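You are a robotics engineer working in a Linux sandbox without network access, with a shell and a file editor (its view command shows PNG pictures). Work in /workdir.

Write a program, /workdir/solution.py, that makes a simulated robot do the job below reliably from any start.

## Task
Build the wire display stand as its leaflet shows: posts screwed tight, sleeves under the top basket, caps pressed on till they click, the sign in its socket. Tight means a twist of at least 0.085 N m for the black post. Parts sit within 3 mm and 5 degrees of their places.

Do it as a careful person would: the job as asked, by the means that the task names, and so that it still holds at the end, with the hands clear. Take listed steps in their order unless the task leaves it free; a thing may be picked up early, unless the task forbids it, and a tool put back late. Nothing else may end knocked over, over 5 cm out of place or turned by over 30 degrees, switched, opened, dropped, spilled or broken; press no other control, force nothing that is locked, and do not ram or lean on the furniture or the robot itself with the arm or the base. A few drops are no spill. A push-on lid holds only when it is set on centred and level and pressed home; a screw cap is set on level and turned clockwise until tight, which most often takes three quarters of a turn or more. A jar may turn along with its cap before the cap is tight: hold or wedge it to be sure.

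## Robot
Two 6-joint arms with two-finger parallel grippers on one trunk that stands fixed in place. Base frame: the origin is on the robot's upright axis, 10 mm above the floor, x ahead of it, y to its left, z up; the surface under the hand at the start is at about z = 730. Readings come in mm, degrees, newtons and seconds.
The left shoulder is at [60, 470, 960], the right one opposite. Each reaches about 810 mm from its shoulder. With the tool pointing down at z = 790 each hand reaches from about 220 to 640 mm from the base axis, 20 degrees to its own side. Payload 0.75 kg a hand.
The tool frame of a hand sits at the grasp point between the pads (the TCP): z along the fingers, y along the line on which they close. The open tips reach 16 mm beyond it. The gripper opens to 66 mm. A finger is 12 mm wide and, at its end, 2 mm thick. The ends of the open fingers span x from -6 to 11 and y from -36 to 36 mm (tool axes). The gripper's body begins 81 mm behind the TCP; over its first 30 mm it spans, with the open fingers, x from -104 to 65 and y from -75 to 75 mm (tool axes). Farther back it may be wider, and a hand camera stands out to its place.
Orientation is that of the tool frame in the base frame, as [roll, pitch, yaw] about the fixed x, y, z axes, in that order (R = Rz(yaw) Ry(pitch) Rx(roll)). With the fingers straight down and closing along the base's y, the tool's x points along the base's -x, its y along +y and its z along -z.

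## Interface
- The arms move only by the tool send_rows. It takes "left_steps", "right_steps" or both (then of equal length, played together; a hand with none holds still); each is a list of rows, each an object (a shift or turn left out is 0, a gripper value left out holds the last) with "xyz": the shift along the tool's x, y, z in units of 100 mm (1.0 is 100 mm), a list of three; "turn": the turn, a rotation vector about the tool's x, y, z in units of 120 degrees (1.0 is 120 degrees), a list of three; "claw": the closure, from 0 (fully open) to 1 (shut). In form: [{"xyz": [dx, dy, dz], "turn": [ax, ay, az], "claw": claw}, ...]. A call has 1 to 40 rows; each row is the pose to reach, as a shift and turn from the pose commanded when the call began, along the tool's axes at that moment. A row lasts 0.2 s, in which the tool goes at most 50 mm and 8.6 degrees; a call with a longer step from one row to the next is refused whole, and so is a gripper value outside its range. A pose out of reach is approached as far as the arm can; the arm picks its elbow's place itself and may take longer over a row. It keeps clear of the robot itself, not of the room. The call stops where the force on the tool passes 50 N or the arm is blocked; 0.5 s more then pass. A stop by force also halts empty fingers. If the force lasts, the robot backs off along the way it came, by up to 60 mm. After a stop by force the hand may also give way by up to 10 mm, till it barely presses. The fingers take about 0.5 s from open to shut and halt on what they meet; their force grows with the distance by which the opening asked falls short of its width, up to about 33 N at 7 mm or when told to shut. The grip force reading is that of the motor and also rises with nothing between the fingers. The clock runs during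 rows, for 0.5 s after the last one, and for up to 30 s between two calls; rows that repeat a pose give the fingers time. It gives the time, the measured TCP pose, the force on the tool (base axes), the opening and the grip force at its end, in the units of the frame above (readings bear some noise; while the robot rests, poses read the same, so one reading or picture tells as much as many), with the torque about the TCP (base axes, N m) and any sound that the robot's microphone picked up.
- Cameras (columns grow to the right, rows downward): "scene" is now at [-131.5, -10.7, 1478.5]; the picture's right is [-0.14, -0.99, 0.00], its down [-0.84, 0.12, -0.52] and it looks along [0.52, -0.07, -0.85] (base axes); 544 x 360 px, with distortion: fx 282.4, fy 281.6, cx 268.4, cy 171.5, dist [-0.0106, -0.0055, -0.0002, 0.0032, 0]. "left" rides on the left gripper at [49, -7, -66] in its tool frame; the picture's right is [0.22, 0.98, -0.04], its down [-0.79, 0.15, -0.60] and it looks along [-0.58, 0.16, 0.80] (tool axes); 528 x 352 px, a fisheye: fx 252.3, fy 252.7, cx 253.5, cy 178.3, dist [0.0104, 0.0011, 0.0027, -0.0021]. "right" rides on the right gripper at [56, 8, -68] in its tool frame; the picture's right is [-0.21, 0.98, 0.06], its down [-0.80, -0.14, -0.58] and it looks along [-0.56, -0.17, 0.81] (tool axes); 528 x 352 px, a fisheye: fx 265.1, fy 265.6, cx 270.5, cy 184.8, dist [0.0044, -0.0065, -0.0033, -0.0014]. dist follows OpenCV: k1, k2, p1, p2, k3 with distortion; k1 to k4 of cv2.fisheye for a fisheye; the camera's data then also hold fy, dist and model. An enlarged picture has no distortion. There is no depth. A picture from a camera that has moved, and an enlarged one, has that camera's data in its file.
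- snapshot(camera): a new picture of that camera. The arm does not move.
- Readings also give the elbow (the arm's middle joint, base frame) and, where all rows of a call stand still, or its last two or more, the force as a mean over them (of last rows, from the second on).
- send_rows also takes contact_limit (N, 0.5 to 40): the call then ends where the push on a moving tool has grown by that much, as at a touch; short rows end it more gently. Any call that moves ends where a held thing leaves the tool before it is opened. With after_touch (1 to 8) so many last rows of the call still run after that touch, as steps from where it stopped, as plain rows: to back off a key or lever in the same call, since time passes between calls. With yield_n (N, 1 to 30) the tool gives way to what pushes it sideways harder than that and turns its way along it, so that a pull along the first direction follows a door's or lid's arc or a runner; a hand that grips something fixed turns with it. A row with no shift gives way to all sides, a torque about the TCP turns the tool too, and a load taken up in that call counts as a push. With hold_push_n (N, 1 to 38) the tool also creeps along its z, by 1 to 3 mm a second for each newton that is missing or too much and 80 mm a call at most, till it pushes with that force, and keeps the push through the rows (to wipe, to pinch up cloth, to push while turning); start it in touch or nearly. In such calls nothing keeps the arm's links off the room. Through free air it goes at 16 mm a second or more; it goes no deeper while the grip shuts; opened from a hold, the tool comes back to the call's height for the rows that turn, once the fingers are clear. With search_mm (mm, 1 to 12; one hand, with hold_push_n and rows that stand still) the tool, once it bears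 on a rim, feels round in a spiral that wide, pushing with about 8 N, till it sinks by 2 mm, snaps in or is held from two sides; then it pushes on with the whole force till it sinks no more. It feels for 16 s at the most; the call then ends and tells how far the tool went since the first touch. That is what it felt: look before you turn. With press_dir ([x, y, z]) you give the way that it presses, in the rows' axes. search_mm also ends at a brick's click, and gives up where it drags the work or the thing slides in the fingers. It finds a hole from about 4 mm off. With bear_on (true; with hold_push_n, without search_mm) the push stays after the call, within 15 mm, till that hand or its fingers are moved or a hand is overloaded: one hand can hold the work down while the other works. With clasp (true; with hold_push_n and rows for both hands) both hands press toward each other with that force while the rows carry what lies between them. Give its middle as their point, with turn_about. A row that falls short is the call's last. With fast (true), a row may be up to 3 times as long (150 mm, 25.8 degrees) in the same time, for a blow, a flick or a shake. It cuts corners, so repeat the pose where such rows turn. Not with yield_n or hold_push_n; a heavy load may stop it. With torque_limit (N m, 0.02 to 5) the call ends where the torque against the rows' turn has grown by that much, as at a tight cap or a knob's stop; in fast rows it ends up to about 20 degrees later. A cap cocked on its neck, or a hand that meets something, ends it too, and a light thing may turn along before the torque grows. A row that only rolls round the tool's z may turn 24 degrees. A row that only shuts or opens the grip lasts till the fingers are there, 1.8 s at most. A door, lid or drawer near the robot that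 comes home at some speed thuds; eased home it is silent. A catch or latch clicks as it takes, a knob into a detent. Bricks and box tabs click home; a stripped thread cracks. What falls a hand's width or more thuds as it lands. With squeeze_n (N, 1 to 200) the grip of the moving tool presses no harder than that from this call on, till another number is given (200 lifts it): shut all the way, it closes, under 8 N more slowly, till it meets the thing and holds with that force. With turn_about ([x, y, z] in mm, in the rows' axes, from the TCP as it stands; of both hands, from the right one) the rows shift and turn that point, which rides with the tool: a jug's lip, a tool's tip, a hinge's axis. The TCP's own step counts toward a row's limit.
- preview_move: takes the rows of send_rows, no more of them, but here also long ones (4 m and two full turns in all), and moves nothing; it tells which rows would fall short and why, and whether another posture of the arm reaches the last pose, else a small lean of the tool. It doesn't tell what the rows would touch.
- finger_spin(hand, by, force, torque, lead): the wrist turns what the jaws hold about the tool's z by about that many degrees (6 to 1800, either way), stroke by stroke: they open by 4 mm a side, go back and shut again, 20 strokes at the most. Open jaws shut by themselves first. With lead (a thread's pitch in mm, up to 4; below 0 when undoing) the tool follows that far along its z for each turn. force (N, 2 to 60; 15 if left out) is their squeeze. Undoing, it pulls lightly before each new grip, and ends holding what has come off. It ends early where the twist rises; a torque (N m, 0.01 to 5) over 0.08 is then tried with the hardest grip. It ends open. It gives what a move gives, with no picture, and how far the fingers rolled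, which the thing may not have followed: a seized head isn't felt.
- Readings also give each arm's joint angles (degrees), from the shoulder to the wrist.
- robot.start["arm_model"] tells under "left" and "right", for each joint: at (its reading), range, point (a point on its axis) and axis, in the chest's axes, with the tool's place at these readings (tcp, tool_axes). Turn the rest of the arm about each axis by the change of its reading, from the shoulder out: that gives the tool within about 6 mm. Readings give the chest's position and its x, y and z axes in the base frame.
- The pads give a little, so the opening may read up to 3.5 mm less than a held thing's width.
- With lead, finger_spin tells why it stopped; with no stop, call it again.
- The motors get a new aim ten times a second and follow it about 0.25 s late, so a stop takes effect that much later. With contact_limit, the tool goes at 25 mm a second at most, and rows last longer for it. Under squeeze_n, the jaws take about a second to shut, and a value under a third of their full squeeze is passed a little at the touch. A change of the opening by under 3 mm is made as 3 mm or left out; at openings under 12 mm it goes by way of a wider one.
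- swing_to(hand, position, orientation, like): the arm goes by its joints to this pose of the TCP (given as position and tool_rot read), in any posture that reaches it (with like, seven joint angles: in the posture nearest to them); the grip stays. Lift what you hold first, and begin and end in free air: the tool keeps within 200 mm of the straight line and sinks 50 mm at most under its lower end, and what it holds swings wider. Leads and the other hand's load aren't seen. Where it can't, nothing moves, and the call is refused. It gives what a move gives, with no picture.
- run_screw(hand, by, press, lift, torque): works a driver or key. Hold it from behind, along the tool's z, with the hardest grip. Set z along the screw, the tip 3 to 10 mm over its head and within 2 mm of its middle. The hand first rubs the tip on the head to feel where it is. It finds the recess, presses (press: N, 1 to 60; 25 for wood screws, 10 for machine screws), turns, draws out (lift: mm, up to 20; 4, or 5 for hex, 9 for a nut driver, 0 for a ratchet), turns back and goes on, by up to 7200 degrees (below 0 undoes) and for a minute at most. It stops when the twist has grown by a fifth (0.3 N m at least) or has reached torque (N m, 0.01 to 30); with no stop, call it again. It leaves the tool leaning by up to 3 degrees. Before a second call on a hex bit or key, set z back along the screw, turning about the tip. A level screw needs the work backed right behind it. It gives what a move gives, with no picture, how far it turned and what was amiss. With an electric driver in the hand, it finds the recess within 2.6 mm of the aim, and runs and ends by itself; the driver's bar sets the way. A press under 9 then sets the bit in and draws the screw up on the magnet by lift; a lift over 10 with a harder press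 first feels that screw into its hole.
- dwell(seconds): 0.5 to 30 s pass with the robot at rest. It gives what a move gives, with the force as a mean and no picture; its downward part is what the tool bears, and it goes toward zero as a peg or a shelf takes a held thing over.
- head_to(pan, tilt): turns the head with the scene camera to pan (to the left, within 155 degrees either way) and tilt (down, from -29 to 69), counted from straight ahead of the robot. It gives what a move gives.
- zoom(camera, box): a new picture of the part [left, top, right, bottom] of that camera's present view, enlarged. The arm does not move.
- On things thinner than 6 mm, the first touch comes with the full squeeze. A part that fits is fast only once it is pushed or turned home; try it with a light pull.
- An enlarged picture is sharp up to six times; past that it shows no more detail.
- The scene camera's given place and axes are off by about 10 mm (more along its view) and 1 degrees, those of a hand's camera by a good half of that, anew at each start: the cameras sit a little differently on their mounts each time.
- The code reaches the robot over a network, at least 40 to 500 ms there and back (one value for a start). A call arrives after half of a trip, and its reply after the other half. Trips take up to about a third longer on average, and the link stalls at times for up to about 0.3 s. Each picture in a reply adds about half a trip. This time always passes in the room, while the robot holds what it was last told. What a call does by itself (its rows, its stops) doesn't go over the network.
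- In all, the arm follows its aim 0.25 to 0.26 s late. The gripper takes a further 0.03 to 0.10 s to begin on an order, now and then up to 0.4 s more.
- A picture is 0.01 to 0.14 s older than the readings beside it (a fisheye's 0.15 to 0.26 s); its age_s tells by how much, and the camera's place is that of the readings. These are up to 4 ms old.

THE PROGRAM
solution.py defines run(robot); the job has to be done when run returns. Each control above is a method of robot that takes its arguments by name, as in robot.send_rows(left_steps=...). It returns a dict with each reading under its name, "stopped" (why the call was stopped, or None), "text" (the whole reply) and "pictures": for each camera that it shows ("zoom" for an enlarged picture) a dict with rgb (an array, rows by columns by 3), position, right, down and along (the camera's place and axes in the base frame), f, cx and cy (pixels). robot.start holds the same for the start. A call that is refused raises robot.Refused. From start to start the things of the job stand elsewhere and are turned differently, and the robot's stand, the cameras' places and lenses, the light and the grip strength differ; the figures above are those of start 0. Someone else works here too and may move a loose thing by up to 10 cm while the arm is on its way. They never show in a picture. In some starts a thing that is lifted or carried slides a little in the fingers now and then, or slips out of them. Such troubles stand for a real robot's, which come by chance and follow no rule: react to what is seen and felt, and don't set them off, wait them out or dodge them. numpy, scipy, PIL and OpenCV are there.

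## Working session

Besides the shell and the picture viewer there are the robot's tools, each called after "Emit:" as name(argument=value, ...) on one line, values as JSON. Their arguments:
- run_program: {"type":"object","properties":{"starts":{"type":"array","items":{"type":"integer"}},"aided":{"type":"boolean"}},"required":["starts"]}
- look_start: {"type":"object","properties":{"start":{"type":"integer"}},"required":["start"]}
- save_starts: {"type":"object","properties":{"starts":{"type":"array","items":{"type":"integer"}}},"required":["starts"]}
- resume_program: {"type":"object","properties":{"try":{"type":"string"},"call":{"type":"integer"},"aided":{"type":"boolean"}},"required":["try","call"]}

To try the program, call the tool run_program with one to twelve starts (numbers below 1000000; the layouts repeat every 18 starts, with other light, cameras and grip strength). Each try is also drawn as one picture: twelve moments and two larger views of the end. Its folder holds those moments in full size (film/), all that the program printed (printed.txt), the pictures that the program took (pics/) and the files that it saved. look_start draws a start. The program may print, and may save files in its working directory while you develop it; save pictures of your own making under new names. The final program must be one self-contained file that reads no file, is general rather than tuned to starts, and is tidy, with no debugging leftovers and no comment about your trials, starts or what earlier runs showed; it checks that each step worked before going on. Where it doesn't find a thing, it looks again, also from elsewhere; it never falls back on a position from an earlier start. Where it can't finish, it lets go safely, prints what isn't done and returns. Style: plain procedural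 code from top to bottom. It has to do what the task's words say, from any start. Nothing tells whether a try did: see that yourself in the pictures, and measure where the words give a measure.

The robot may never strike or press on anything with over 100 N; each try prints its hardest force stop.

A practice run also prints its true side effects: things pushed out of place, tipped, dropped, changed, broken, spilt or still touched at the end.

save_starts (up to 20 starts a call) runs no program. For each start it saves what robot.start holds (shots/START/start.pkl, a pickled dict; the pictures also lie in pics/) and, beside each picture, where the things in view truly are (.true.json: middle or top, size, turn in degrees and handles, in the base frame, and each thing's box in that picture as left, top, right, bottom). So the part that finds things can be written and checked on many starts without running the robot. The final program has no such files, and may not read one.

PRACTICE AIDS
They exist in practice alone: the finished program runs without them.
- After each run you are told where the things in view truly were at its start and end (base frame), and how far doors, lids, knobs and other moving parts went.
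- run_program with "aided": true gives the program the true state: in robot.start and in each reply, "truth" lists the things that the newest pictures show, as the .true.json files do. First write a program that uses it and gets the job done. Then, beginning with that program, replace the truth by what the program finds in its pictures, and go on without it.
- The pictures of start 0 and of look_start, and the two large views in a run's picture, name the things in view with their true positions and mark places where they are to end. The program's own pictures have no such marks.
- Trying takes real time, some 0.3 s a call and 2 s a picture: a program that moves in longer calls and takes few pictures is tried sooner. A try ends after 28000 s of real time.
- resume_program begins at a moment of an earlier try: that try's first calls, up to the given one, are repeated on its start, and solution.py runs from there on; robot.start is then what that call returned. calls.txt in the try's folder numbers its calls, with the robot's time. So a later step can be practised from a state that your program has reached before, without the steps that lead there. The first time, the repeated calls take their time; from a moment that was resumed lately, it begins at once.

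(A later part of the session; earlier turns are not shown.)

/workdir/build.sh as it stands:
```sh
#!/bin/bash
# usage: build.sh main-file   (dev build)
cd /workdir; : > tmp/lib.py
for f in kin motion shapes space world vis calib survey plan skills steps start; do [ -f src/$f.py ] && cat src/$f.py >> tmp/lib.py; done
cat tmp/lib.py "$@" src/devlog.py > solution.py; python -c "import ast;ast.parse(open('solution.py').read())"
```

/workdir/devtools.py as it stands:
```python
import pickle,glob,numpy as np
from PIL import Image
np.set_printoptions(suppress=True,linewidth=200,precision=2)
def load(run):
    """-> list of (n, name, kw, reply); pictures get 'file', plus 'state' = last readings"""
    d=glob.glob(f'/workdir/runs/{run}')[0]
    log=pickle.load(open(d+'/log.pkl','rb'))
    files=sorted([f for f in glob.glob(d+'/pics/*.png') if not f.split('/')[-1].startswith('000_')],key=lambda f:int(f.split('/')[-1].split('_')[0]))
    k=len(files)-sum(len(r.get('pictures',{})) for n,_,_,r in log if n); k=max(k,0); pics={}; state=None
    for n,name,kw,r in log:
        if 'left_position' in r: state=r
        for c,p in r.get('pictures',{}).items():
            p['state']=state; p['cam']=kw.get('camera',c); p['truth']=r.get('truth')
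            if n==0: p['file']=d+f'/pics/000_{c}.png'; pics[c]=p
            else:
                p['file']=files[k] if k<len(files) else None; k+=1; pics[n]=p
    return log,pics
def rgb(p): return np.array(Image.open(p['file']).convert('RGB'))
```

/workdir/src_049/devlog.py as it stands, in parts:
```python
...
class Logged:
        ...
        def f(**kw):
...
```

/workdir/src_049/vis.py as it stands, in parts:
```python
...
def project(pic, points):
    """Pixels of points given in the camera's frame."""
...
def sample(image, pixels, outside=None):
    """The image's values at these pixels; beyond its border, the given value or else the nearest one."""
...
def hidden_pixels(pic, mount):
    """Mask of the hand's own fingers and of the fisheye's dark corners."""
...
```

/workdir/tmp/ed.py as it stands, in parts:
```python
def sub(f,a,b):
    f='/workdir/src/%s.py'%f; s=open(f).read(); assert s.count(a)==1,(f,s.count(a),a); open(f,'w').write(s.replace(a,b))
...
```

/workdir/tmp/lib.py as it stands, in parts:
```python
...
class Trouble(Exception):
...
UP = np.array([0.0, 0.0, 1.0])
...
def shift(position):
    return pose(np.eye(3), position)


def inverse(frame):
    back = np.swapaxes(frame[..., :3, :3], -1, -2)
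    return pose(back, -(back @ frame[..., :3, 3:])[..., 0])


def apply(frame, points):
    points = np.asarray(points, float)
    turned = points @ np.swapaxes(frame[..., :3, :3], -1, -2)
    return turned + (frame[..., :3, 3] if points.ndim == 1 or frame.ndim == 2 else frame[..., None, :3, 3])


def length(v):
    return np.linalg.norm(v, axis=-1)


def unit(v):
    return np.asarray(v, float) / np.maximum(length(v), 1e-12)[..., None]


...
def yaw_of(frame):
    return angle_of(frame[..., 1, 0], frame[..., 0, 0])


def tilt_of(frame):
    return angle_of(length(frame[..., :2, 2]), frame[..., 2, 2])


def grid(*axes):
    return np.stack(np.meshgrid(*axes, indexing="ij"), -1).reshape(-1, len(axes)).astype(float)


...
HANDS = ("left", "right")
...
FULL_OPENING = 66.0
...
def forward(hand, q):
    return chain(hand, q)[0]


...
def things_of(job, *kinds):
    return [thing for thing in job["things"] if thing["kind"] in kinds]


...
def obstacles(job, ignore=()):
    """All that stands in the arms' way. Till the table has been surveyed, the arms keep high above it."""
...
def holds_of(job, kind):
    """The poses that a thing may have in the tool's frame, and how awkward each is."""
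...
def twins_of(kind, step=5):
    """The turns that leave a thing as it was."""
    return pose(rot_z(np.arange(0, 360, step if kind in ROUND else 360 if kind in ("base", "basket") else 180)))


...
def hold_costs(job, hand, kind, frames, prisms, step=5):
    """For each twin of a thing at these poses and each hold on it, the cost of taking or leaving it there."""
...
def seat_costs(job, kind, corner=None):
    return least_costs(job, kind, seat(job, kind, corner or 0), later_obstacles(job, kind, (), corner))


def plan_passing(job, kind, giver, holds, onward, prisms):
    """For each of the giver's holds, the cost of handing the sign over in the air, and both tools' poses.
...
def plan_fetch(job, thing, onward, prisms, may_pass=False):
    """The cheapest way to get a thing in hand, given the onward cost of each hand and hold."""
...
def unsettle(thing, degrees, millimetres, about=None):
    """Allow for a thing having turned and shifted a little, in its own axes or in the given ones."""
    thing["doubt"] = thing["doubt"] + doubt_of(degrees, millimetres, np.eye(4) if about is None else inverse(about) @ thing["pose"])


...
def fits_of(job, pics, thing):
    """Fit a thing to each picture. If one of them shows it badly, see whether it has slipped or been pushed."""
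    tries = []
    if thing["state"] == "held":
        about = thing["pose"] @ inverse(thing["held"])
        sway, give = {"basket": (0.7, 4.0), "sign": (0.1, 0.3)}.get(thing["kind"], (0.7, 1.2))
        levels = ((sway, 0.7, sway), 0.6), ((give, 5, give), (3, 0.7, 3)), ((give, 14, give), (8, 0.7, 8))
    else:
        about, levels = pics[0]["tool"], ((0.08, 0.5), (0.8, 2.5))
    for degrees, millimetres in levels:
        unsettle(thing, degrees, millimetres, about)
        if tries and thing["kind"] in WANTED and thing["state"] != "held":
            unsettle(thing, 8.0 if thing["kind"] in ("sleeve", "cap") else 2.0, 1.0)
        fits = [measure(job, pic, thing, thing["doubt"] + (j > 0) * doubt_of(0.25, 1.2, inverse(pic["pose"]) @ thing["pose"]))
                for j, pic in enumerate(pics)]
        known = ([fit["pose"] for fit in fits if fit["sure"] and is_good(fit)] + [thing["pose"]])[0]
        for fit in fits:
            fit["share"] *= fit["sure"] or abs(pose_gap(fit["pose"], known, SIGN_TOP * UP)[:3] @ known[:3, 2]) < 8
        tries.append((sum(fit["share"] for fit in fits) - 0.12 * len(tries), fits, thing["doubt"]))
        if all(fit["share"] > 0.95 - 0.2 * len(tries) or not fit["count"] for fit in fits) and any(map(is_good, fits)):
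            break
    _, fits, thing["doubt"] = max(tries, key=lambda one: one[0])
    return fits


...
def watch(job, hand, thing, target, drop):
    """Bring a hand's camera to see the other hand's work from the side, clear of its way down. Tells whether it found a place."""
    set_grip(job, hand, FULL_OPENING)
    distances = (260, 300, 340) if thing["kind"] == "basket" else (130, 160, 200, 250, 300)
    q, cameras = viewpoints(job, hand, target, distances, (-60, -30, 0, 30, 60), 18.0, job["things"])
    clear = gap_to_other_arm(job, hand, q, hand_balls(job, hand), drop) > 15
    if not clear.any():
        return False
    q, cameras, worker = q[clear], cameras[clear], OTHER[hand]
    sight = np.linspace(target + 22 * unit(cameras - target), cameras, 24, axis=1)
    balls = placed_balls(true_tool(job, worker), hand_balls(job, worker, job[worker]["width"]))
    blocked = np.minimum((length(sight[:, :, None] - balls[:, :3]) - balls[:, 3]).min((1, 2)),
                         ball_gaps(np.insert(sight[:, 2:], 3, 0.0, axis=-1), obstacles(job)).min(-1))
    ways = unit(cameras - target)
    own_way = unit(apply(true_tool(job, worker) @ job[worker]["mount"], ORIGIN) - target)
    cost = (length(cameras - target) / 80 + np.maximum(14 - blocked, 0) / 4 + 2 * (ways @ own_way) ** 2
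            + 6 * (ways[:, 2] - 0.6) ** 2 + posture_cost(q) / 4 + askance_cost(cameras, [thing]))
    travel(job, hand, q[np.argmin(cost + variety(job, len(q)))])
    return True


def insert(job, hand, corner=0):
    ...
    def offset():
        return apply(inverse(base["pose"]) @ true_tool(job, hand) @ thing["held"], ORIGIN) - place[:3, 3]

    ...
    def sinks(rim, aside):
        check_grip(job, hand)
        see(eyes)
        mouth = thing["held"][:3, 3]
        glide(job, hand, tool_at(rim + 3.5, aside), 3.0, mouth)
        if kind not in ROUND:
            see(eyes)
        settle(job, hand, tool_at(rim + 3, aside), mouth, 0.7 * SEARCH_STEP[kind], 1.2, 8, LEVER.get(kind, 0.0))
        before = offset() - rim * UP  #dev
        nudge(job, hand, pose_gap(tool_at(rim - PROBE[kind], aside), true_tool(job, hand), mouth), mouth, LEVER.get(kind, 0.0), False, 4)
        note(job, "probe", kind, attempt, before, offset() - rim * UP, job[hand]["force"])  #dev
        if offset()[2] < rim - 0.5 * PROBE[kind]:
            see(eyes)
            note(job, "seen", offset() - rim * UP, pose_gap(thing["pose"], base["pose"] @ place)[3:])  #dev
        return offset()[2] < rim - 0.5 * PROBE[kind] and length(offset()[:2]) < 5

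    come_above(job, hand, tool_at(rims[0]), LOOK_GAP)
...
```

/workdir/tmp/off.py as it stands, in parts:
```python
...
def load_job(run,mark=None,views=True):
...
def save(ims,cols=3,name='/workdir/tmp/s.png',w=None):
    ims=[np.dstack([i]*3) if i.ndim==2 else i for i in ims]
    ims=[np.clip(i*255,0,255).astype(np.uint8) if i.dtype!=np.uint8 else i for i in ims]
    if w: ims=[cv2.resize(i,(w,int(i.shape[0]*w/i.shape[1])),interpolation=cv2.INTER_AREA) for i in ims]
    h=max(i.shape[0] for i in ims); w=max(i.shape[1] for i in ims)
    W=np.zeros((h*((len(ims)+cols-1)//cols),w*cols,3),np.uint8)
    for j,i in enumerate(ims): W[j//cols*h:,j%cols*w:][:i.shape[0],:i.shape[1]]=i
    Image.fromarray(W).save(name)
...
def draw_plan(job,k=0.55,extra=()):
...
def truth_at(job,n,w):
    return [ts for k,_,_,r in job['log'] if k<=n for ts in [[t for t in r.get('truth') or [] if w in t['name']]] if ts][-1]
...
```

View /workdir/tmp/s.png

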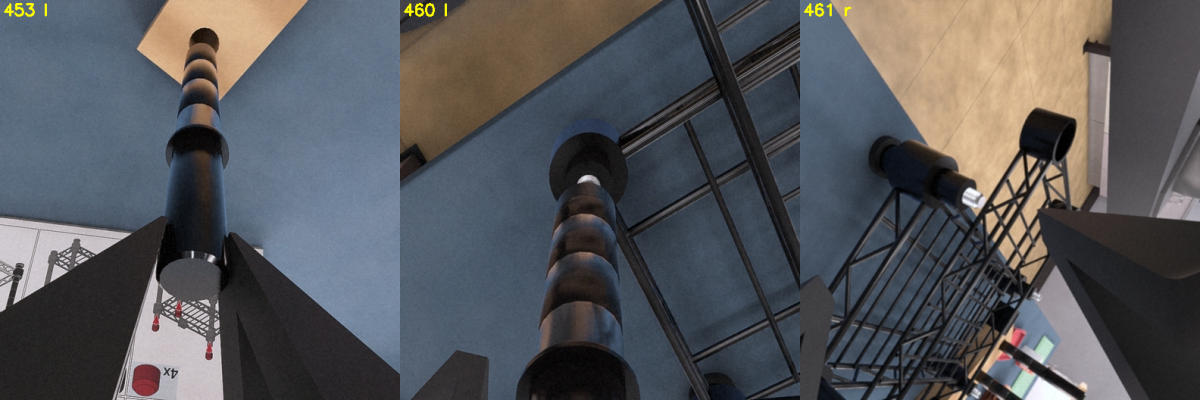

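```bash
cd /workdir && cp -r src src_055 && cd tmp && cat > e1.py <<'EOF'
from ed import *
sub('skills','''    tries = []
    if thing["state"] == "held":
        about =''','''    tries, may_slide = [], thing["state"] == "held" and thing["kind"] == "post"
    if thing["state"] == "held":
        about =''')
sub('skills','''    for degrees, millimetres in levels:
        unsettle(thing, degrees, millimetres, about)''','''    for (degrees, millimetres), handicap, enough in zip(levels, (0.0, 0.12, 0.13 if may_slide else 0.24), (0.75, 0.72 if may_slide else 0.55, 0.0)):
        unsettle(thing, degrees, millimetres, about)''')
sub('skills','''for fit in fits) - 0.12 * len(tries), fits''','''for fit in fits) - handicap, fits''')
sub('skills','''fit["share"] > 0.95 - 0.2 * len(tries) or''','''fit["share"] > enough or''')
sub('skills','''    ways = unit(cameras - target)
''','''    lens, mount = dict(job[hand]["lens"], width=FULL_OPENING), job[hand]["mount"]
    above = project(lens, apply(inverse(forward(hand, q) @ mount), target + np.outer((10, 25, 45), UP)))
    behind_fingers = sample(hidden_pixels(lens, mount), above, 255).sum(-1) / 255
    ways = unit(cameras - target)
''')
sub('skills','''+ 2 * (ways @ own_way) ** 2
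''','''+ 2 * (ways @ own_way) ** 2 + behind_fingers
''')
sub('skills','''and length(offset()[:2]) < 5
''','''and length(offset()[:2]) < (3 if kind == "post" else 5)
''')
EOF
python e1.py; sed -n 9,50p ../src/vis.py; cat v6.py; grep -h '^[0-9]* seen' ../runs/04[89]_*/notes.txt ../runs/055_*/notes.txt | wc -l
```

```text
def middle_pixel(pic):
    return np.array([pic["cx"], pic["cy"]]) - (0.75 if pic.get("model") == "fisheye" else 0.5)


def project(pic, points):
    """Pixels of points given in the camera's frame."""
    x, y, z = points[..., 0], points[..., 1], points[..., 2]
    if pic.get("model") == "fisheye":
        off = np.maximum(np.hypot(x, y), 1e-9)
        angle = np.minimum(np.arctan2(off, z), 1.45)
        gain = angle * np.polyval(np.append(pic["dist"][::-1], 1.0), angle ** 2) / off
    else:
        gain = 1.0 / np.maximum(z, 0.15 * np.hypot(x, y) + 1e-9)
    return np.stack([pic["f"] * gain * x, pic.get("fy", pic["f"]) * gain * y], -1) + middle_pixel(pic)


def rays(pic, pixels):
    """Unit directions, in the camera's frame, through these pixels."""
    pixels = np.asarray(pixels, float) - middle_pixel(pic)
    x, y = pixels[..., 0] / pic["f"], pixels[..., 1] / pic.get("fy", pic["f"])
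    if pic.get("model") != "fisheye":
        return unit(np.stack([x, y, np.ones_like(x)], -1))
    angle = bent = np.maximum(np.hypot(x, y), 1e-9)
    for _ in range(6):
        angle = bent / np.polyval(np.append(pic["dist"][::-1], 1.0), np.minimum(angle, 1.45) ** 2)
    return np.stack([np.sin(angle) * x / bent, np.sin(angle) * y / bent, np.cos(angle)], -1)


def pixels_of(pic, points):
    return project(pic, apply(inverse(pic["pose"]), points))


def sample(image, pixels, outside=None):
    """The image's values at these pixels; beyond its border, the given value or else the nearest one."""
    flat = np.asarray(pixels, np.float32).reshape(-1, 2)
    padded = np.zeros((-(-max(len(flat), 1) // 1000) * 1000, 2), np.float32)
    padded[:len(flat)] = flat
    out = cv2.remap(image, padded.reshape(-1, 1000, 2), None, cv2.INTER_LINEAR, borderValue=outside or 0,
                    borderMode=cv2.BORDER_REPLICATE if outside is None else cv2.BORDER_CONSTANT)
    return out.reshape((-1,) + image.shape[2:])[:len(flat)].reshape(np.shape(pixels)[:-1] + image.shape[2:])


import glob,re,numpy as np
rows={}
for f in sorted(glob.glob('../runs/04[3-9]_*/notes.txt')+glob.glob('../runs/055_*/notes.txt')):
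    held=None; first=False
    for l in open(f):
        if 'MARK has-' in l: held=re.search(r'has-([a-z]+)',l).group(1); first=True
        elif ' probe ' in l or 'TROUBLE' in l: held=None
        elif held and '  fit' in l and ' %s '%held in l:
            w=l.split(); v=np.array([float(x) for x in re.findall(r'-?\d+\.\d*',l[l.index('['):])])
            n,k,sh=int(w[0]),int(w[2]),float(w[4])
            own = first or k==n-1
            if own:
                rows.setdefault((held,first),[]).append(sh)
                if abs(v[5])>3 or abs(v[:3]).max()>4: print(f[8:20],l.strip()[:110])
            first=False
for k,v in rows.items(): print(k,len(v),np.percentile(v,[1,5,25,50,75]).round(2))
516
```

```bash
cd /workdir && grep -v '  fit' runs/055_start180/notes.txt | sed -n '/MARK cap2/,$p' | cut -c1-170 | head -50; cat src/plan.py
```

```text
1573 MARK cap2
1585 fetch sign 0 left inf 56.24
1585 fetch sign 0 left inf 56.24
1585 fetch sign 0 left inf 56.24
1585 TROUBLE fit_part > fetch <run_path>.Trouble: no hand can bring the sign to the stand
1592 shelf base 0.79 [ 0.29 -0.5  -1.64  0.08 -0.26  0.02]
1603 identify sign [0.69 0.73 0.71 0.71 0.71 0.73 0.66 0.14 0.41 0.61 0.16 0.23 0.58 0.64 0.17 0.2  0.43 0.43 0.1 ] [ 583.93 -149.46  728.08] 6.26
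1612 fetch sign 0 left inf 56.30
1612 fetch sign 0 left inf 56.30
1612 fetch sign 0 left inf 56.30
1612 TROUBLE fit_part > fetch <run_path>.Trouble: no hand can bring the sign to the stand
1621 shelf base 0.70 [ 1.53  0.92  0.08  0.27 -0.53  0.17]
1633 identify sign [0.66 0.7  0.85 0.82 0.82 0.68 0.6  0.09 0.42 0.56 0.09 0.09 0.67 0.7  0.2  0.09 0.48 0.41 0.02] [ 582.54 -156.07  732.78] 4.92
1642 fetch sign 0 left inf 56.10
1642 fetch sign 0 left inf 56.10
1642 fetch sign 0 left inf 56.10
1642 TROUBLE fit_part > fetch <run_path>.Trouble: no hand can bring the sign to the stand
1649 shelf base 0.70 [ 0.   -0.23 -0.19  0.   -0.27  0.06]
1661 identify sign [0.7  0.7  0.71 0.71 0.71 0.69 0.66 0.13 0.39 0.46 0.16 0.14 0.32 0.69 0.18 0.19 0.42 0.39 0.12] [ 582.12 -156.78  733.52] 4.56
1670 fetch sign 0 left inf 56.14
1670 fetch sign 0 left inf 56.14
1670 fetch sign 0 left inf 56.14
1670 TROUBLE fit_part > fetch <run_path>.Trouble: no hand can bring the sign to the stand
1678 shelf base 0.66 [-1.08 -0.5  -0.39  0.01 -0.23  0.08]
1689 identify sign [0.64 0.78 0.78 0.77 0.77 0.64 0.65 0.16 0.34 0.61 0.25 0.19 0.57 0.6  0.21 0.3  0.48 0.4  0.18] [ 582.11 -157.19  733.34] 4.68
1698 fetch sign 0 right 7.09 36.28
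1710 close in sign [ 0.31 -0.42 -0.01]
1711 grip right sign 2.70 [ 0.33 -0.   -0.26]
1713 MARK has-sign0
1739 probe sign 0 [ 0.43 -0.02  3.94] [-2.09  2.33  2.04] [-9.7 -9.   3.4]
1756 probe sign 1 [-0.57  1.78  6.94] [-0.42 -1.38 -6.51] [-8.  -8.5 -1.2]
1759 seen [-0.43 -1.3  -6.43] [-1.81  1.32  1.19]
1760 down [-0.39 -1.89  2.2 ] [12.9 12.7  2.9]
1762 witness [ 2.33  1.08 -0.5 ]
1767 placed sign [ 2.08 -0.38  1.41]
1767 MARK on-sign0
1767 MARK sign0


# ---------------------------------------------------------------- planning how to take and set down things

# Each kind of thing has its own grip; "tongue" is the one for a sign that has fallen over.
OPENING = {"post": 34.0, "sleeve": 38.0, "cap": 35.0, "sign": 22.0, "tongue": 34.0, "base": 32.0, "basket": 18.0}
LIFT = {"post": 42.0, "sleeve": 26.0, "cap": 22.0, "sign": 30.0, "tongue": 30.0, "base": 34.0, "basket": 36.0}
GRASP_HEIGHT = {"post": POST_LENGTH - 13, "sleeve": 17.5, "cap": 11.0, "sign": SIGN_TOP - 13, "tongue": 10.0,
                "base": STUD_FOOT - 5.5, "basket": 21.7}
PAD_DEPTH = {"post": 6.0, "sleeve": 8.5, "cap": 10.5, "sign": 5.0, "tongue": 8.0, "base": 10.5, "basket": -1.0}
ENTRY = {"post": STUD_TOP - STUD_FOOT, "sleeve": POST_LENGTH - RING_TOP, "basket": POST_LENGTH - RING_TOP - FLANGE,
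         "cap": 9.0, "sign": 17.8}
CORNER_ORDER = (0, 3, 1, 2)
LOOK_GAP = 18.0
RELAY_COST = 5.0
PASSING_COST = 3.0


def seat(job, kind, corner=0, base=None):
    """Where a part sits in the finished stand."""
    shelf = UP * (STUD_FOOT + RING_TOP + FLANGE)
    place = {"post": CORNERS[corner] + UP * STUD_FOOT, "sleeve": CORNERS[corner] + UP * (STUD_FOOT + RING_TOP),
             "cap": CORNERS[corner] + UP * (STUD_FOOT + POST_LENGTH - ENTRY["cap"]),
             "basket": shelf, "sign": shelf + SOCKET - UP * ENTRY["sign"]}
    if kind == "sign" and job["basket"]["state"] == "fitted":
        base = job["basket"]["pose"] @ shift(-shelf * job["scale"])
    return (job["work"] if base is None else base) @ shift(place[kind] * job["scale"])


def later_obstacles(job, kind, ignore=(), corner=None):
    """What will stand in the way when a part of this kind goes on, but for the post at the given corner."""
    frames = [("base", job["work"])] + [("post", seat(job, "post", k)) for k in range(4) if k != corner and kind != "post"]
    if kind == "basket":
        frames += [("sleeve", seat(job, "sleeve", k)) for k in range(4)]
    else:
        frames.append(("basket", seat(job, "basket") if kind in ("cap", "sign") else job["work"] @ job["parking"]))
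    if job["board shift"].any():
        frames.append(("sign", shift(-job["board shift"]) @ things_of(job, "sign")[0]["pose"]))
    gone = things_of(job, "base", "basket") + [thing for thing in job["things"] if kind != "post"
                                               and (thing["kind"] == "post" or thing["state"] == "fitted")]
    return obstacles(job, gone + list(ignore)) + [one for kind, frame in frames for one in thing_prisms(job, kind, frame)]


def grip_of(thing, tool):
    return "tongue" if thing["kind"] == "sign" and abs(tool[:3, 1] @ thing["pose"][:3, 0]) > 0.7 else thing["kind"]


def pads_of(kind):
    return np.array([2.5, 0.0, PAD_DEPTH[kind]])


def holds_of(job, kind):
    """The poses that a thing may have in the tool's frame, and how awkward each is."""
    if kind in ROUND:
        ways = grid((0,), (0,), (0,), np.arange(-60, 61, 4))
    elif kind == "sign":
        ways = grid((0, -19, 19, -38, 38), (0,), (0,), np.arange(-56, 57, 4))
    elif kind == "tongue":
        ways = grid((0,), (0,), (90,), np.ravel(np.outer((-1, 1), np.arange(54, 139, 6))))
    elif kind == "base":
        ways = np.vstack([grid((x,), (y,), np.arange(0, 360, 15), np.arange(-48, 49, 6)) for x, y, _ in CORNERS])
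    else:
        ways = np.vstack([grid(xs, (y,), headings, np.arange(-52, 53, 4))
                          for xs, y, headings in (((-110, 110), 0, (90, 270)), ((0,), -60, (0, 180)))])
    x, _, heading, tilt = ways.T
    tools = pose(tool_rot(heading, tilt), np.insert(ways[:, :2], 2, GRASP_HEIGHT[kind], axis=1) * job["scale"])
    holds = shift(pads_of(kind)) @ inverse(tools)
    return holds, (kind == "sign") * (x / 25) ** 2 + (kind == "base") * np.maximum(holds[:, 0, 3] / 60 + 0.7, 0) ** 2


def twins_of(kind, step=5):
    """The turns that leave a thing as it was."""
    return pose(rot_z(np.arange(0, 360, step if kind in ROUND else 360 if kind in ("base", "basket") else 180)))


def posture_cost(q):
    """How badly a posture suits fine work: a low shoulder, a stretched elbow, a straight wrist, a rolled forearm or hand."""
    return (np.maximum(q[..., 1] - 60, 0) ** 2 / 60 + np.maximum(45 - q[..., 2], 0) ** 2 / 300
            + np.maximum(30 - np.abs(q[..., 4]), 0) ** 2 / 150 + (q[..., 3] / 55) ** 2 + (q[..., 5] / 170) ** 2)


def stance_costs(job, hand, kind, frames, holds, lift, prisms, least_gap=2.5):
    """Cost of taking or leaving a thing at these poses in these holds; infinite where the arm cannot get there and up again."""
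    tools = frames @ inverse(holds)
    costs = np.full(tools.shape[:-2], np.inf)
    tilt = 180 - tilt_of(tools)
    good = length(apply(tools, -HAND_LENGTH * UP) - SHOULDER[hand]) < length(UPPER_ARM) + FOREARM
    good &= tilt < (100 if kind == "tongue" else 62)
    q = joints_for(hand, np.stack([tools[good], shift(lift * UP) @ tools[good]], 1))
    reached = (np.ptp(q, axis=1).max(-1, initial=0) < 50) & (q[:, 0, 1] - job[hand]["errors"][1] < JOINT_HIGH[1] + 1)
    good[good], q = reached, q[reached]
    balls = arm_balls(hand, q, hand_balls(job, hand, OPENING[kind]))
    gap = ball_gaps(balls, [one for one in prisms if one[-1] > job["table"] + BOARD_TOP + 1]).min((1, 2), initial=100)
    over_table = (balls[:, 0, :, 2] - balls[:, 0, :, 3] + np.where(balls[:, 0, :, 3] < 8, 100, -2)) - job["table"]
    gap = np.minimum(gap, over_table.min(-1, initial=100)) - least_gap
    spare = SHOULDER_STRENGTH - gravity_torques(hand, q[:, 0], WEIGHT[kind], np.broadcast_to(holds, tools.shape)[good][:, :3, 3])[:, 1]
    strain = 3 * np.maximum(1 - spare, 0) ** 2
    sight = np.insert(np.linspace(job[hand]["mount"][:3, 3], pads_of(kind), 10)[1:7], 3, 7.0, axis=1)
    strain += 1.5 * (ball_gaps(placed_balls(tools[good], sight), prisms).min(-1, initial=100) < 0)
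    costs[good] = np.where(gap > 0, posture_cost(q).max(-1, initial=0) + strain + 60 / (np.abs(gap) + 4) ** 2, np.inf)
    return costs + (tilt / 45) ** 2 + (tilt / 48) ** 4


def lift_of(job, kind, frames):
    """How far a thing has to go straight up from these poses to be free."""
    height = np.min(frames[..., 2, 3]) - job["table"]
    if kind == "basket" and height > 25 and np.min(length(frames[..., :2, 3] - job["work"][:2, 3])) < 60:
        return (STUD_FOOT + POST_LENGTH) * job["scale"] + LOOK_GAP - height
    return ENTRY[kind] + LOOK_GAP if height > 45 else LIFT[kind]


def hold_costs(job, hand, kind, frames, prisms, step=5):
    """For each twin of a thing at these poses and each hold on it, the cost of taking or leaving it there."""
    holds, awkward = holds_of(job, kind)
    if kind in ROUND and np.min(frames[..., 2, 3]) > job["table"] + 45:
        awkward = np.maximum(holds[:, 0, 2] + 0.25, 0) ** 2 * 6
    twins = frames[..., None, None, :, :] @ twins_of(kind, step)[:, None]
    return stance_costs(job, hand, kind, twins, holds, lift_of(job, kind, frames), prisms) + awkward


def least_costs(job, kind, frames, prisms, step=5):
    """For each hand and each hold, the least cost of taking or leaving a thing at these poses."""
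    return np.array([hold_costs(job, hand, kind, frames, prisms, step).min(-2) for hand in HANDS])


def seat_costs(job, kind, corner=None):
    return least_costs(job, kind, seat(job, kind, corner or 0), later_obstacles(job, kind, (), corner))


def plan_passing(job, kind, giver, holds, onward, prisms):
    """For each of the giver's holds, the cost of handing the sign over in the air, and both tools' poses.

    One that is held by its tongue is offered aslant, and may then be handed back.
    """
    taker, taken, lift = OTHER[giver], holds_of(job, "sign")[0], LIFT["sign"]
    after = onward[HANDS.index(taker)]
    if kind == "tongue":
        after = np.minimum(after, [way[0] for way in plan_passing(job, "sign", taker, taken, onward, prisms)])
    x, y, z, yaw, lean = grid((270, 340, 410), (-80, 0, 80), (130, 240, 310), np.arange(0, 360, 15),
                              (-48, -30, 30, 48) if kind == "tongue" else (0,)).T
    frames = pose(rot_z(yaw) @ rot_x(lean), np.stack([x, y, z + job["table"]], -1))
    frames = frames[ball_gaps(placed_balls(frames, thing_balls(job, "sign")), prisms).min(-1) > 25]
    giving = stance_costs(job, giver, kind, frames[:, None], holds, lift, prisms, 15.0)
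    frames, giving = frames[np.isfinite(giving).any(1)], giving[np.isfinite(giving).any(1)]
    givers = placed_balls(inverse(holds), hand_balls(job, giver, OPENING[kind]))[:, :, None]
    best = [(np.inf, None, None)] * len(holds)
    for hold in np.flatnonzero(np.isfinite(after))[::2]:
        for tool in twins_of("sign") @ inverse(taken[hold]):
            takers = np.vstack(placed_balls(shift(np.outer((-1, 0, 1), lift * UP)) @ tool, hand_balls(job, taker, OPENING["sign"])))
            gap = (length(givers[..., :3] - takers[:, :3]) - givers[..., 3] - takers[:, 3]).min((1, 2))
            if gap.max() > 8 and len(frames):
                costs = giving + stance_costs(job, taker, "sign", frames, inverse(tool), lift, prisms, 15.0)[:, None]
                total = np.where(gap > 8, costs.min(0) / 2 + after[hold] + PASSING_COST + 200 / gap ** 2, np.inf)
                best = [old if old[0] <= cost else (cost, frame @ inverse(given), frame @ tool)
                        for old, cost, frame, given in zip(best, total, frames[costs.argmin(0)], holds)]
    return best


def plan_fetch(job, thing, onward, prisms, may_pass=False):
    """The cheapest way to get a thing in hand, given the onward cost of each hand and hold."""
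    kind, plans = "tongue" if is_fallen_sign(thing) else thing["kind"], []
    holds = holds_of(job, kind)[0]
    first = [hold_costs(job, hand, kind, thing["pose"], prisms) for hand in HANDS]
    for passing in range(1 + may_pass):
        for side, hand in enumerate(HANDS):
            costs = first[side] + (np.inf if kind == "tongue" else onward[side])
            if passing and first[side].min() + 2 * PASSING_COST + onward.min() < min(plan["cost"] for plan in plans):
                some = np.isfinite(first[side].min(0))
                costs[:, some] = first[side][:, some] + [way[0] for way in plan_passing(job, kind, hand, holds[some], onward, prisms)]
            twin, hold = np.unravel_index(np.argmin(costs + variety(job, costs.shape)), costs.shape)
            plans.append({"cost": costs.min(), "hand": hand, "hold": (side, hold),
                          "tool": thing["pose"] @ twins_of(kind)[twin] @ inverse(holds[hold])})
    return min(plans, key=lambda plan: plan["cost"])


def off_board(job, points):
    """How far points lie outside the outline of the board."""
    return (np.abs(apply(inverse(job["board"]["pose"]), points)[..., :2]) - job["board"]["boxes"][0][1]).max(-1)


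def table_spots(job, kind, places, prisms):
    """Poses (from x, y, yaw) in which a thing stands firm on the table, or a small one on the board, and the room round each."""
    frames = pose(rot_z(places[:, 2]), np.insert(places[:, :2], 2, job["table"], axis=1))
    if kind in ROUND:
        outside = off_board(job, frames[:, :3, 3])
        frames = (shift(np.outer(outside < 0, BOARD_TOP * UP)) @ frames)[(outside > 17) | (outside < -14)]
        prisms = [one for one in prisms if one[-1] > job["table"] + BOARD_TOP + 1]
    feet = apply(inverse(job["corner"]) @ frames, CORNERS * job["scale"] * (kind not in ROUND))
    room = ball_gaps(placed_balls(frames, thing_balls(job, kind)), [one for one in prisms if one[-1] > job["table"] + 1])
    return frames, np.minimum(room.min(-1), feet[..., :2].min((1, 2)) - 6)


def plan_relay(job, thing, onward, reserved=()):
    """The cheapest way to bring a small part to a spot on the table from where it can go on, at worst by way of another."""
    kind, onward = thing["kind"], np.minimum(onward, 3 * RELAY_COST)
    now, later = obstacles(job, [thing]), later_obstacles(job, kind, [thing])
    first = least_costs(job, kind, thing["pose"], now)
    spots, room = table_spots(job, kind, grid(np.arange(290, 700, 14), np.arange(-400, 460, 14), (0,)), now + later + list(reserved))
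    spots, costs = spots[room > 8], 250 / room[room > 8] ** 2
    crowded = np.maximum(40 - ball_gaps(np.insert(spots[:, :3, 3] + 130 * UP, 3, 60, axis=1), now + later), 0) / 30
    far = np.array([np.maximum(length(spots[:, :2, 3] - SHOULDER[hand][:2]) - 580, 0) ** 2 / 9000 for hand in HANDS])
    rough = costs + crowded + sum((far + np.minimum(leg.min(1), 50)[:, None]).min(0) for leg in (first, onward))
    order = np.argsort(rough - 0.5 * np.random.default_rng(0).gumbel(size=len(rough)))
    best = {"cost": np.inf}
    for some in np.array_split(order[:120], 4):
        if len(some) and best["cost"] > RELAY_COST + first.min():
            leaving = least_costs(job, kind, spots[some], later, 20) + onward[:, None]
            total = least_costs(job, kind, spots[some], now, 20) + (costs[some] + leaving.min((0, 2)))[:, None]
            plan = plan_fetch(job, thing, total.min(1), now)
            best = min(best, dict(plan, spot=spots[some[total.argmin(1)[plan["hold"]]]]), key=lambda plan: plan["cost"])
    return best


def plan_parking(job):
    """The cheapest way to lay the basket across the base, such that it can later be lifted out and set on the posts."""
    basket = job["basket"]
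    turn, y = grid((-90, 90), (0, -10, -20)).T
    parkings = pose(rot_z(turn), np.outer(y, [0, 1, 0]) + UP * (SHELF_HEIGHT + 23.5) * job["scale"])
    now, spots = obstacles(job, [basket]), job["base"]["pose"] @ parkings
    leaving = least_costs(job, "basket", job["work"] @ parkings, later_obstacles(job, "basket")) + seat_costs(job, "basket")[:, None]
    total = least_costs(job, "basket", spots, now) + leaving.min((0, 2))[:, None]
    plan = plan_fetch(job, basket, total.min(1), now)
    return dict(plan, spot=spots[total.argmin(1)[plan["hold"]]])


def tugged(job, frames, corners, ways):
    """The poses that the base passes when a corner is drawn along a way: it turns such that its feet slide least."""
    feet, turns, path = CORNERS * job["scale"], np.linspace(-0.6, 0.6, 61), [frames]
    step = ways / 12
    for _ in range(12):
        hitch = (path[-1] @ shift(feet[corners]))[:, :3, 3]
        swirl = np.radians(np.cross(UP, apply(path[-1], feet) - hitch[:, None]))
        turn = turns[length(unit(step)[:, None] + turns[:, None, None, None] * swirl).sum(-1).argmin(0)]
        path.append(pose(rot_z(turn * length(step)), hitch + step) @ shift(-hitch) @ path[-1])
    return np.stack(path, 1)


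def off_work_place(job, frames):
    return length(apply(frames, CORNERS) - apply(job["work"], CORNERS)).max(-1)


def base_walks(job, prisms, first_costs):
    """Ways to walk the base to its work place, corner by corner, the best first: cost, corners, and the poses of each go."""
    feet = CORNERS * job["scale"]
    balls = np.vstack([thing_balls(job, "base"), placed_balls(job["parking"], thing_balls(job, "basket"))])
    balls, prisms = balls[length(balls[:, :2]) > 90], [one for one in prisms if one[-1] > job["table"] + 1]
    walks, whole = [(0.0, [], [job["base"]["pose"][None]])], []
    for go in range(6):
        which, corner, share, aside = grid(range(len(walks)), range(4), (0.25, 0.4, 0.55, 0.7, 0.85, 1.0), (-24, -12, 0, 12, 24)).T
        which, corner = which.astype(int), corner.astype(int)
        starts = np.array([walk[2][-1][-1] for walk in walks])[which]
        hitch = (starts @ shift(feet[corner]))[:, :3, 3]
        ways = (rot_z(aside) @ (apply(job["work"], feet)[corner] - hitch)[..., None])[..., 0] * share[:, None] * [1, 1, 0]
        paths = tugged(job, starts, corner, ways)
        room = np.minimum(ball_gaps(placed_balls(paths[:, ::2], balls), prisms).min(-1),
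                          (apply(inverse(job["corner"]) @ paths[:, ::2], feet)[..., 0].min(-1) - 3) / 1.3)
        room = np.maximum(room[:, 1:] + np.maximum(5 - room[:, :1], 0), 1e-3).min(1)
        reach = np.min([length(hitch[:, :2] - SHOULDER[hand][:2]) for hand in HANDS], axis=0)
        costs = (np.array([walk[0] for walk in walks])[which] + 1 + 0.6 * bool(go) + ((3 + length(ways) / 12) / room) ** 2
                 + (wrap(yaw_of(paths[:, -1]) - yaw_of(starts)) / 40) ** 2
                 + (np.maximum(reach - 560, 0) ** 2 / 3000 if go else first_costs[corner]))
        missing = off_work_place(job, paths[:, -1])
        order = np.argsort(costs + np.sqrt(missing) / 3)
        order = order[np.sort(np.unique(((which * 4 + corner) * 100 + share * 20)[order], return_index=True)[1])]
        longer = [(costs[k], walks[which[k]][1] + [corner[k]], walks[which[k]][2] + [paths[k]]) for k in order[:24]]
        whole += [(cost + (missing[k] / 5) ** 2, corners, goes[1:]) for (cost, corners, goes), k in zip(longer, order)]
        walks = [walk for walk in longer if walk[0] + 1 < min(one[0] for one in whole)][:16]
        if not walks:
            break
    return sorted(whole, key=lambda walk: walk[0])


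def plan_slide(job, prisms):
    """The next go of the base's walk, with the basket on it: the hand, its hold and the path; and the poses of the whole walk."""
    start = job["base"]["pose"]
    holds, awkward = holds_of(job, "base")
    first = least_costs(job, "base", start, prisms + thing_prisms(job, "basket", start @ job["parking"])).reshape(2, 4, -1)
    plans = []
    for cost, corners, goes in base_walks(job, prisms, first.min((0, 2)) / 2)[:12]:
        for hand, costs in zip(HANDS, first[:, corners[0]]):
            some = corners[0] * len(costs) + np.argsort(costs)[:80]
            later = [stance_costs(job, hand, "base", frame, holds[some], LIFT["base"], prisms + thing_prisms(job, "basket", frame @ job["parking"]))
                     for frame in goes[0][3::3]]
            along = inverse(start @ inverse(holds[some]))[:, 1, :3] @ unit(pose_gap(goes[0][-1], start, CORNERS[corners[0]])[:3])
            total = cost + (np.sort(costs)[:80] + np.max(later, axis=0) + awkward[some]) / 2 - 0.5 * along ** 2
            hold = holds[some[np.argmin(total + variety(job, len(total)))]]
            plans.append({"cost": total.min(), "hand": hand, "tool": start @ inverse(hold), "path": goes[0], "walk": np.vstack(goes)})
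    plan = min(plans, key=lambda plan: plan["cost"])
    return plan if plan["cost"] < 80 else dict(plan, cost=np.inf)


def upright_over(hand, frames):
    """The tool's pose with the fingers pointing down the z axis of these frames, at their origin."""
    return frames @ pose(tool_rot(bearing(hand, frames[..., :3, 3]) - yaw_of(frames), 0.0))


def upright_costs(job, base):
    """For each hand and each corner, the cost of standing upright over the post."""
    tops = np.stack([seat(job, "cap", corner, base) @ shift(28 * UP) for corner in range(4)])
    return np.nan_to_num([posture_cost(joints_for(hand, upright_over(hand, tops))) for hand in HANDS], nan=np.inf)


def choose_work_place(job, least_room):
    """Settle on the pose for the base at which all the parts are best put on. Tells whether there is one."""
    sign = things_of(job, "sign")[0]
    fixed = obstacles(job, things_of(job, "base", "basket", "sleeve", "cap"))
    frames, room = table_spots(job, "base", grid(np.arange(330, 520, 6), np.arange(-280, 260, 6), np.arange(-115, -64, 5)), fixed)
    frames, room = frames[room > least_room], room[room > least_room]
    costs = upright_costs(job, frames).min(0).sum(0) + ((yaw_of(frames) + 90) / 25) ** 2 + 150 / room ** 2
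    from_left = length(apply(frames, CORNERS * job["scale"])[..., :2] - SHOULDER["left"][:2])
    costs += np.sum(np.maximum(from_left - 640, 0) ** 2, axis=1) / 5000 + (frames[:, 1, 3] / 110) ** 2
    for part in things_of(job, "sleeve", "cap"):
        costs += 0.4 * np.all(np.abs(apply(inverse(frames), part["pose"][:3, 3])[:, :2]) < [135, 85], axis=1)
    choices = [(np.inf, None, None)]
    while costs.min(initial=np.inf) + 9 < min(choice[0] for choice in choices) and len(choices) < 30:
        job["work"], cost = frames[costs.argmin()], costs.min()
        costs[length(apply(frames, CORNERS) - apply(job["work"], CORNERS)).max(-1) < 16] = np.inf
        onward = seat_costs(job, "sign")
        cost += min(plan_fetch(job, sign, onward, later_obstacles(job, "sign", job["things"]))["cost"], onward.min() + 10 * PASSING_COST)
        if cost + 9 < min(choice[0] for choice in choices):
            parking = plan_parking(job)
            job["parking"] = inverse(job["base"]["pose"]) @ parking["spot"]
            choices.append((cost + parking["cost"] / 4 + plan_slide(job, fixed)["cost"], job["work"], job["parking"]))
    cost, job["work"], job["parking"] = min(choices, key=lambda choice: choice[0])
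    return cost < np.inf


def pairings(job, kind):
    """Share out the loose parts of a kind among the free corners: part, corner, and the cost of carrying it straight there."""
    parts, taken = in_state(things_of(job, kind), "loose"), [part["corner"] for part in in_state(things_of(job, kind), "fitted")]
    corners = [corner for corner in CORNER_ORDER if corner not in taken]
    if len(parts) < len(corners):
        raise Trouble("a %s is missing" % kind)
    first = [least_costs(job, kind, part["pose"], later_obstacles(job, kind, [part])) for part in parts]
    onward = [seat_costs(job, kind, corner) for corner in corners]
    costs = np.reshape([np.min(one + other) for one in first for other in onward], (len(parts), len(corners)))
    return [(parts[i], corners[j], costs[i, j]) for i, j in zip(*linear_sum_assignment(np.minimum(costs, 2 * RELAY_COST)))]
```

```bash
cd /workdir && ./build.sh >/dev/null; grep -E '^(15[7-8][0-9]|16[0-9][0-9]) ' runs/055_start180/notes.txt | grep 'fit.*sign' | cut -c1-120; cd tmp && cat > v7.py <<'EOF'
from off import *
job=load_job('055_start180','cap2',False)
sign=things_of(job,'sign')[0]
print(sign['pose'], yaw_of(sign['pose']), job['table'])
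for n in (60,1573,1585,1690): print(n,[(t['centre'],t.get('turn'),t.get('size')) for t in truth_at(job,n,'price sign')])
print(job['work'][:3,3],yaw_of(job['work']))
onward=seat_costs(job,'sign'); print(onward.min(1), np.isfinite(onward).sum(1))
prisms=obstacles(job,[sign])
for d in ([0,0,0],[583.9-sign['pose'][0,3],-149.5-sign['pose'][1,3],0],[582.5-sign['pose'][0,3],-156-sign['pose'][1,3],0]):
    fr=shift(d)@sign['pose']
    first=[hold_costs(job,h,'sign',fr,prisms) for h in HANDS]
    print(d,[f.min() for f in first],[np.isfinite(f).sum() for f in first], plan_fetch(job,dict(sign,pose=fr),onward,prisms,True)['cost'])
save([draw_plan(job)],1)
EOF
python v7.py
```

```text
1580   fit 1580 sign 0.73 300 [0.28 0.1  0.47] [-0.93  1.65  0.56]
1585   fit 1585 sign 0.87 356 [0.02 0.2  0.13] [ 0.08  0.37 -0.17]
1585 TROUBLE fit_part > fetch <run_path>.Trouble: no hand can bring the sign to the stand
1603   fit 1600 sign 0.73 283 [-0.55  0.14  0.01] [1.39 0.29 0.12]
1603   fit 1603 sign 0.81 355 [-0.24  0.06  0.05] [ 6.9   0.31 -0.69]
1607   fit 1607 sign 0.83 309 [0.5  0.15 0.07] [ 6.36 -0.58 -0.52]
1612   fit 1612 sign 0.81 368 [ 0.18 -0.48 -0.43] [-0.61  0.21  1.37]
1612 TROUBLE fit_part > fetch <run_path>.Trouble: no hand can bring the sign to the stand
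1633   fit 1629 sign 0.71 321 [ 0.33 -0.75 -0.78] [ 0.69 -0.76  0.6 ]
1633   fit 1633 sign 0.88 360 [ 0.1  -0.07 -0.11] [ 0.12 -0.09  0.15]
1637   fit 1637 sign 0.71 314 [-0.06 -0.26 -0.21] [ 0.39 -0.03  0.07]
1642   fit 1642 sign 0.82 328 [0.07 0.14 0.05] [-0.22  0.47  0.13]
1642 TROUBLE fit_part > fetch <run_path>.Trouble: no hand can bring the sign to the stand
1661   fit 1658 sign 0.69 287 [-0.08  0.21  0.07] [ 0.48 -0.17 -0.4 ]
1661   fit 1661 sign 0.70 315 [ 0. -0. -0.] [ 0. -0.  0.]
1665   fit 1665 sign 0.69 313 [ 0.02 -0.1   0.02] [-0.52  0.19  0.27]
1670   fit 1670 sign 0.68 280 [-0.02  0.17  0.03] [ 0.1  -0.08 -0.11]
1670 TROUBLE fit_part > fetch <run_path>.Trouble: no hand can bring the sign to the stand
1689   fit 1686 sign 0.73 295 [0.14 0.16 0.1 ] [-0.55 -0.25  0.21]
1689   fit 1689 sign 0.78 317 [-0. -0. -0.] [ 0.01  0.   -0.01]
1693   fit 1693 sign 0.73 301 [ 0.06 -0.03  0.03] [ 0.16 -0.11 -0.13]
1698   fit 1698 sign 0.85 346 [0.04 0.15 0.06] [ 0.01  0.66 -0.05]
[[  -0.03    1.      0.08  580.14]
 [  -1.     -0.03    0.   -157.47]
 [   0.     -0.08    1.    733.1 ]
 [   0.      0.      0.      1.  ]] -91.54996722604488 730.5503914868623
60 [([579.0, -163.0, 771.0], None, [96.0, 4.0, 73.0])]
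1573 [([580.0, -160.0, 771.0], None, [96.0, 4.0, 73.0])]
1585 [([580.0, -160.0, 771.0], None, [96.0, 4.0, 73.0])]
1690 [([580.0, -160.0, 771.0], None, [96.0, 4.0, 73.0])]
[411.94  29.99 732.55] -94.78024610006776
[1.07 1.51] [83 61]
[0, 0, 0] [inf, 1.5750978631143615] [0, 12] inf
[3.7588630641456575, 7.9658465573825765, 0] [inf, 1.5506439576442406] [0, 11] 4.20224347960044
[2.3588630641456803, 1.4658465573825765, 0] [inf, 1.6166007620283585] [0, 11] 6.42470276938567
```

View /workdir/tmp/s.png

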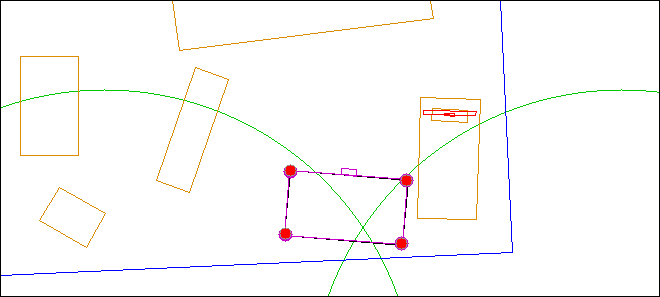

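```bash
cd /workdir/tmp && cat > v7.py <<'EOF'
from off import *
job=load_job('055_start180','cap2',False)
sign=things_of(job,'sign')[0]
onward=seat_costs(job,'sign')
prisms=obstacles(job,[sign])
ways=grid((0, -19, 19, -38, 38), (0,), (0,), np.arange(-56, 57, 4))
holds=holds_of(job,'sign')[0]
for d in ([0,0,0],[2.4,1.5,0]):
    fr=shift(d)@sign['pose']
    f=hold_costs(job,'right','sign',fr,prisms)
    for tw,h in zip(*np.nonzero(np.isfinite(f))): print(tw,ways[h],round(f[tw,h],2),onward[1,h].round(2), round(180-tilt_of(fr@twins_of('sign')[tw]@inverse(holds[h]))))
    some=np.isfinite(f.min(0))
    t=time.time(); print([round(w[0],1) for w in plan_passing(job,'sign','right',holds[some],onward,prisms)],time.time()-t)
print('right onward',[tuple(ways[h][[0,3]].astype(int)) for h in np.flatnonzero(np.isfinite(onward[1]))])
print('left onward',[tuple(ways[h][[0,3]].astype(int)) for h in np.flatnonzero(np.isfinite(onward[0]))])
EOF
python v7.py
```

```text
1 [ 0.  0.  0. 16.] 2.79 inf 17
1 [ 0.  0.  0. 20.] 1.59 inf 20
1 [ 0.  0.  0. 24.] 1.58 inf 24
1 [ 0.  0.  0. 28.] 2.49 inf 28
1 [19.  0.  0. 24.] 2.41 inf 24
1 [19.  0.  0. 28.] 2.0 inf 28
1 [19.  0.  0. 32.] 2.12 inf 32
1 [19.  0.  0. 36.] 3.49 inf 36
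1 [38.  0.  0. 28.] 4.83 inf 28
1 [38.  0.  0. 32.] 4.3 inf 32
1 [38.  0.  0. 36.] 4.45 inf 36
1 [38.  0.  0. 40.] 6.27 inf 40
[inf, inf, inf, inf, inf, inf, inf, inf, inf, inf, inf, inf] 0.2663846015930176
1 [ 0.  0.  0. 20.] 1.99 inf 20
1 [ 0.  0.  0. 24.] 1.62 inf 24
1 [ 0.  0.  0. 28.] 2.07 inf 28
1 [ 0.  0.  0. 32.] 4.03 2.36 32
1 [19.  0.  0. 24.] 3.0 inf 24
1 [19.  0.  0. 28.] 2.27 inf 28
1 [19.  0.  0. 32.] 2.24 inf 32
1 [19.  0.  0. 36.] 3.43 inf 36
1 [38.  0.  0. 32.] 4.68 inf 32
1 [38.  0.  0. 36.] 4.66 inf 36
1 [38.  0.  0. 40.] 6.2 inf 40
[inf, inf, inf, 12.7, inf, inf, inf, inf, inf, inf, inf] 0.24159455299377441
right onward [(0, -56), (0, -52), (0, -48), (0, -44), (0, -40), (0, -36), (0, -32), (0, 32), (0, 36), (0, 40), (0, 44), (0, 48), (0, 52), (-19, -48), (-19, -44), (-19, -40), (-19, -36), (-19, 28), (-19, 32), (-19, 36), (-19, 40), (-19, 44), (-19, 48), (-19, 52), (19, -56), (19, -52), (19, -48), (19, -44), (19, -40), (19, -36), (19, -32), (19, -28), (19, 40), (19, 44), (19, 48), (19, 52), (19, 56), (-38, -44), (-38, -40), (-38, 24), (-38, 28), (-38, 32), (-38, 36), (-38, 40), (-38, 44), (-38, 48), (-38, 52), (-38, 56), (38, -56), (38, -52), (38, -48), (38, -44), (38, -40), (38, -36), (38, -32), (38, -28), (38, -24), (38, 44), (38, 48), (38, 52), (38, 56)]
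left onward [(0, -56), (0, -52), (0, -48), (0, -44), (0, -40), (0, -36), (0, -32), (0, -28), (0, -24), (0, 24), (0, 28), (0, 32), (0, 36), (0, 40), (0, 44), (0, 48), (0, 52), (0, 56), (-19, -48), (-19, -44), (-19, -40), (-19, -36), (-19, -32), (-19, -28), (-19, 20), (-19, 24), (-19, 28), (-19, 32), (-19, 36), (-19, 40), (-19, 44), (-19, 48), (-19, 52), (19, -56), (19, -52), (19, -48), (19, -44), (19, -40), (19, -36), (19, -32), (19, -28), (19, -24), (19, -20), (19, 28), (19, 32), (19, 36), (19, 40), (19, 44), (19, 48), (19, 52), (19, 56), (-38, -44), (-38, -40), (-38, -36), (-38, -32), (-38, 16), (-38, 20), (-38, 24), (-38, 28), (-38, 32), (-38, 36), (-38, 40), (-38, 44), (-38, 48), (-38, 52), (38, -56), (38, -52), (38, -48), (38, -44), (38, -40), (38, -36), (38, -32), (38, -28), (38, -24), (38, -20), (38, -16), (38, 32), (38, 36), (38, 40), (38, 44), (38, 48), (38, 52), (38, 56)]
```

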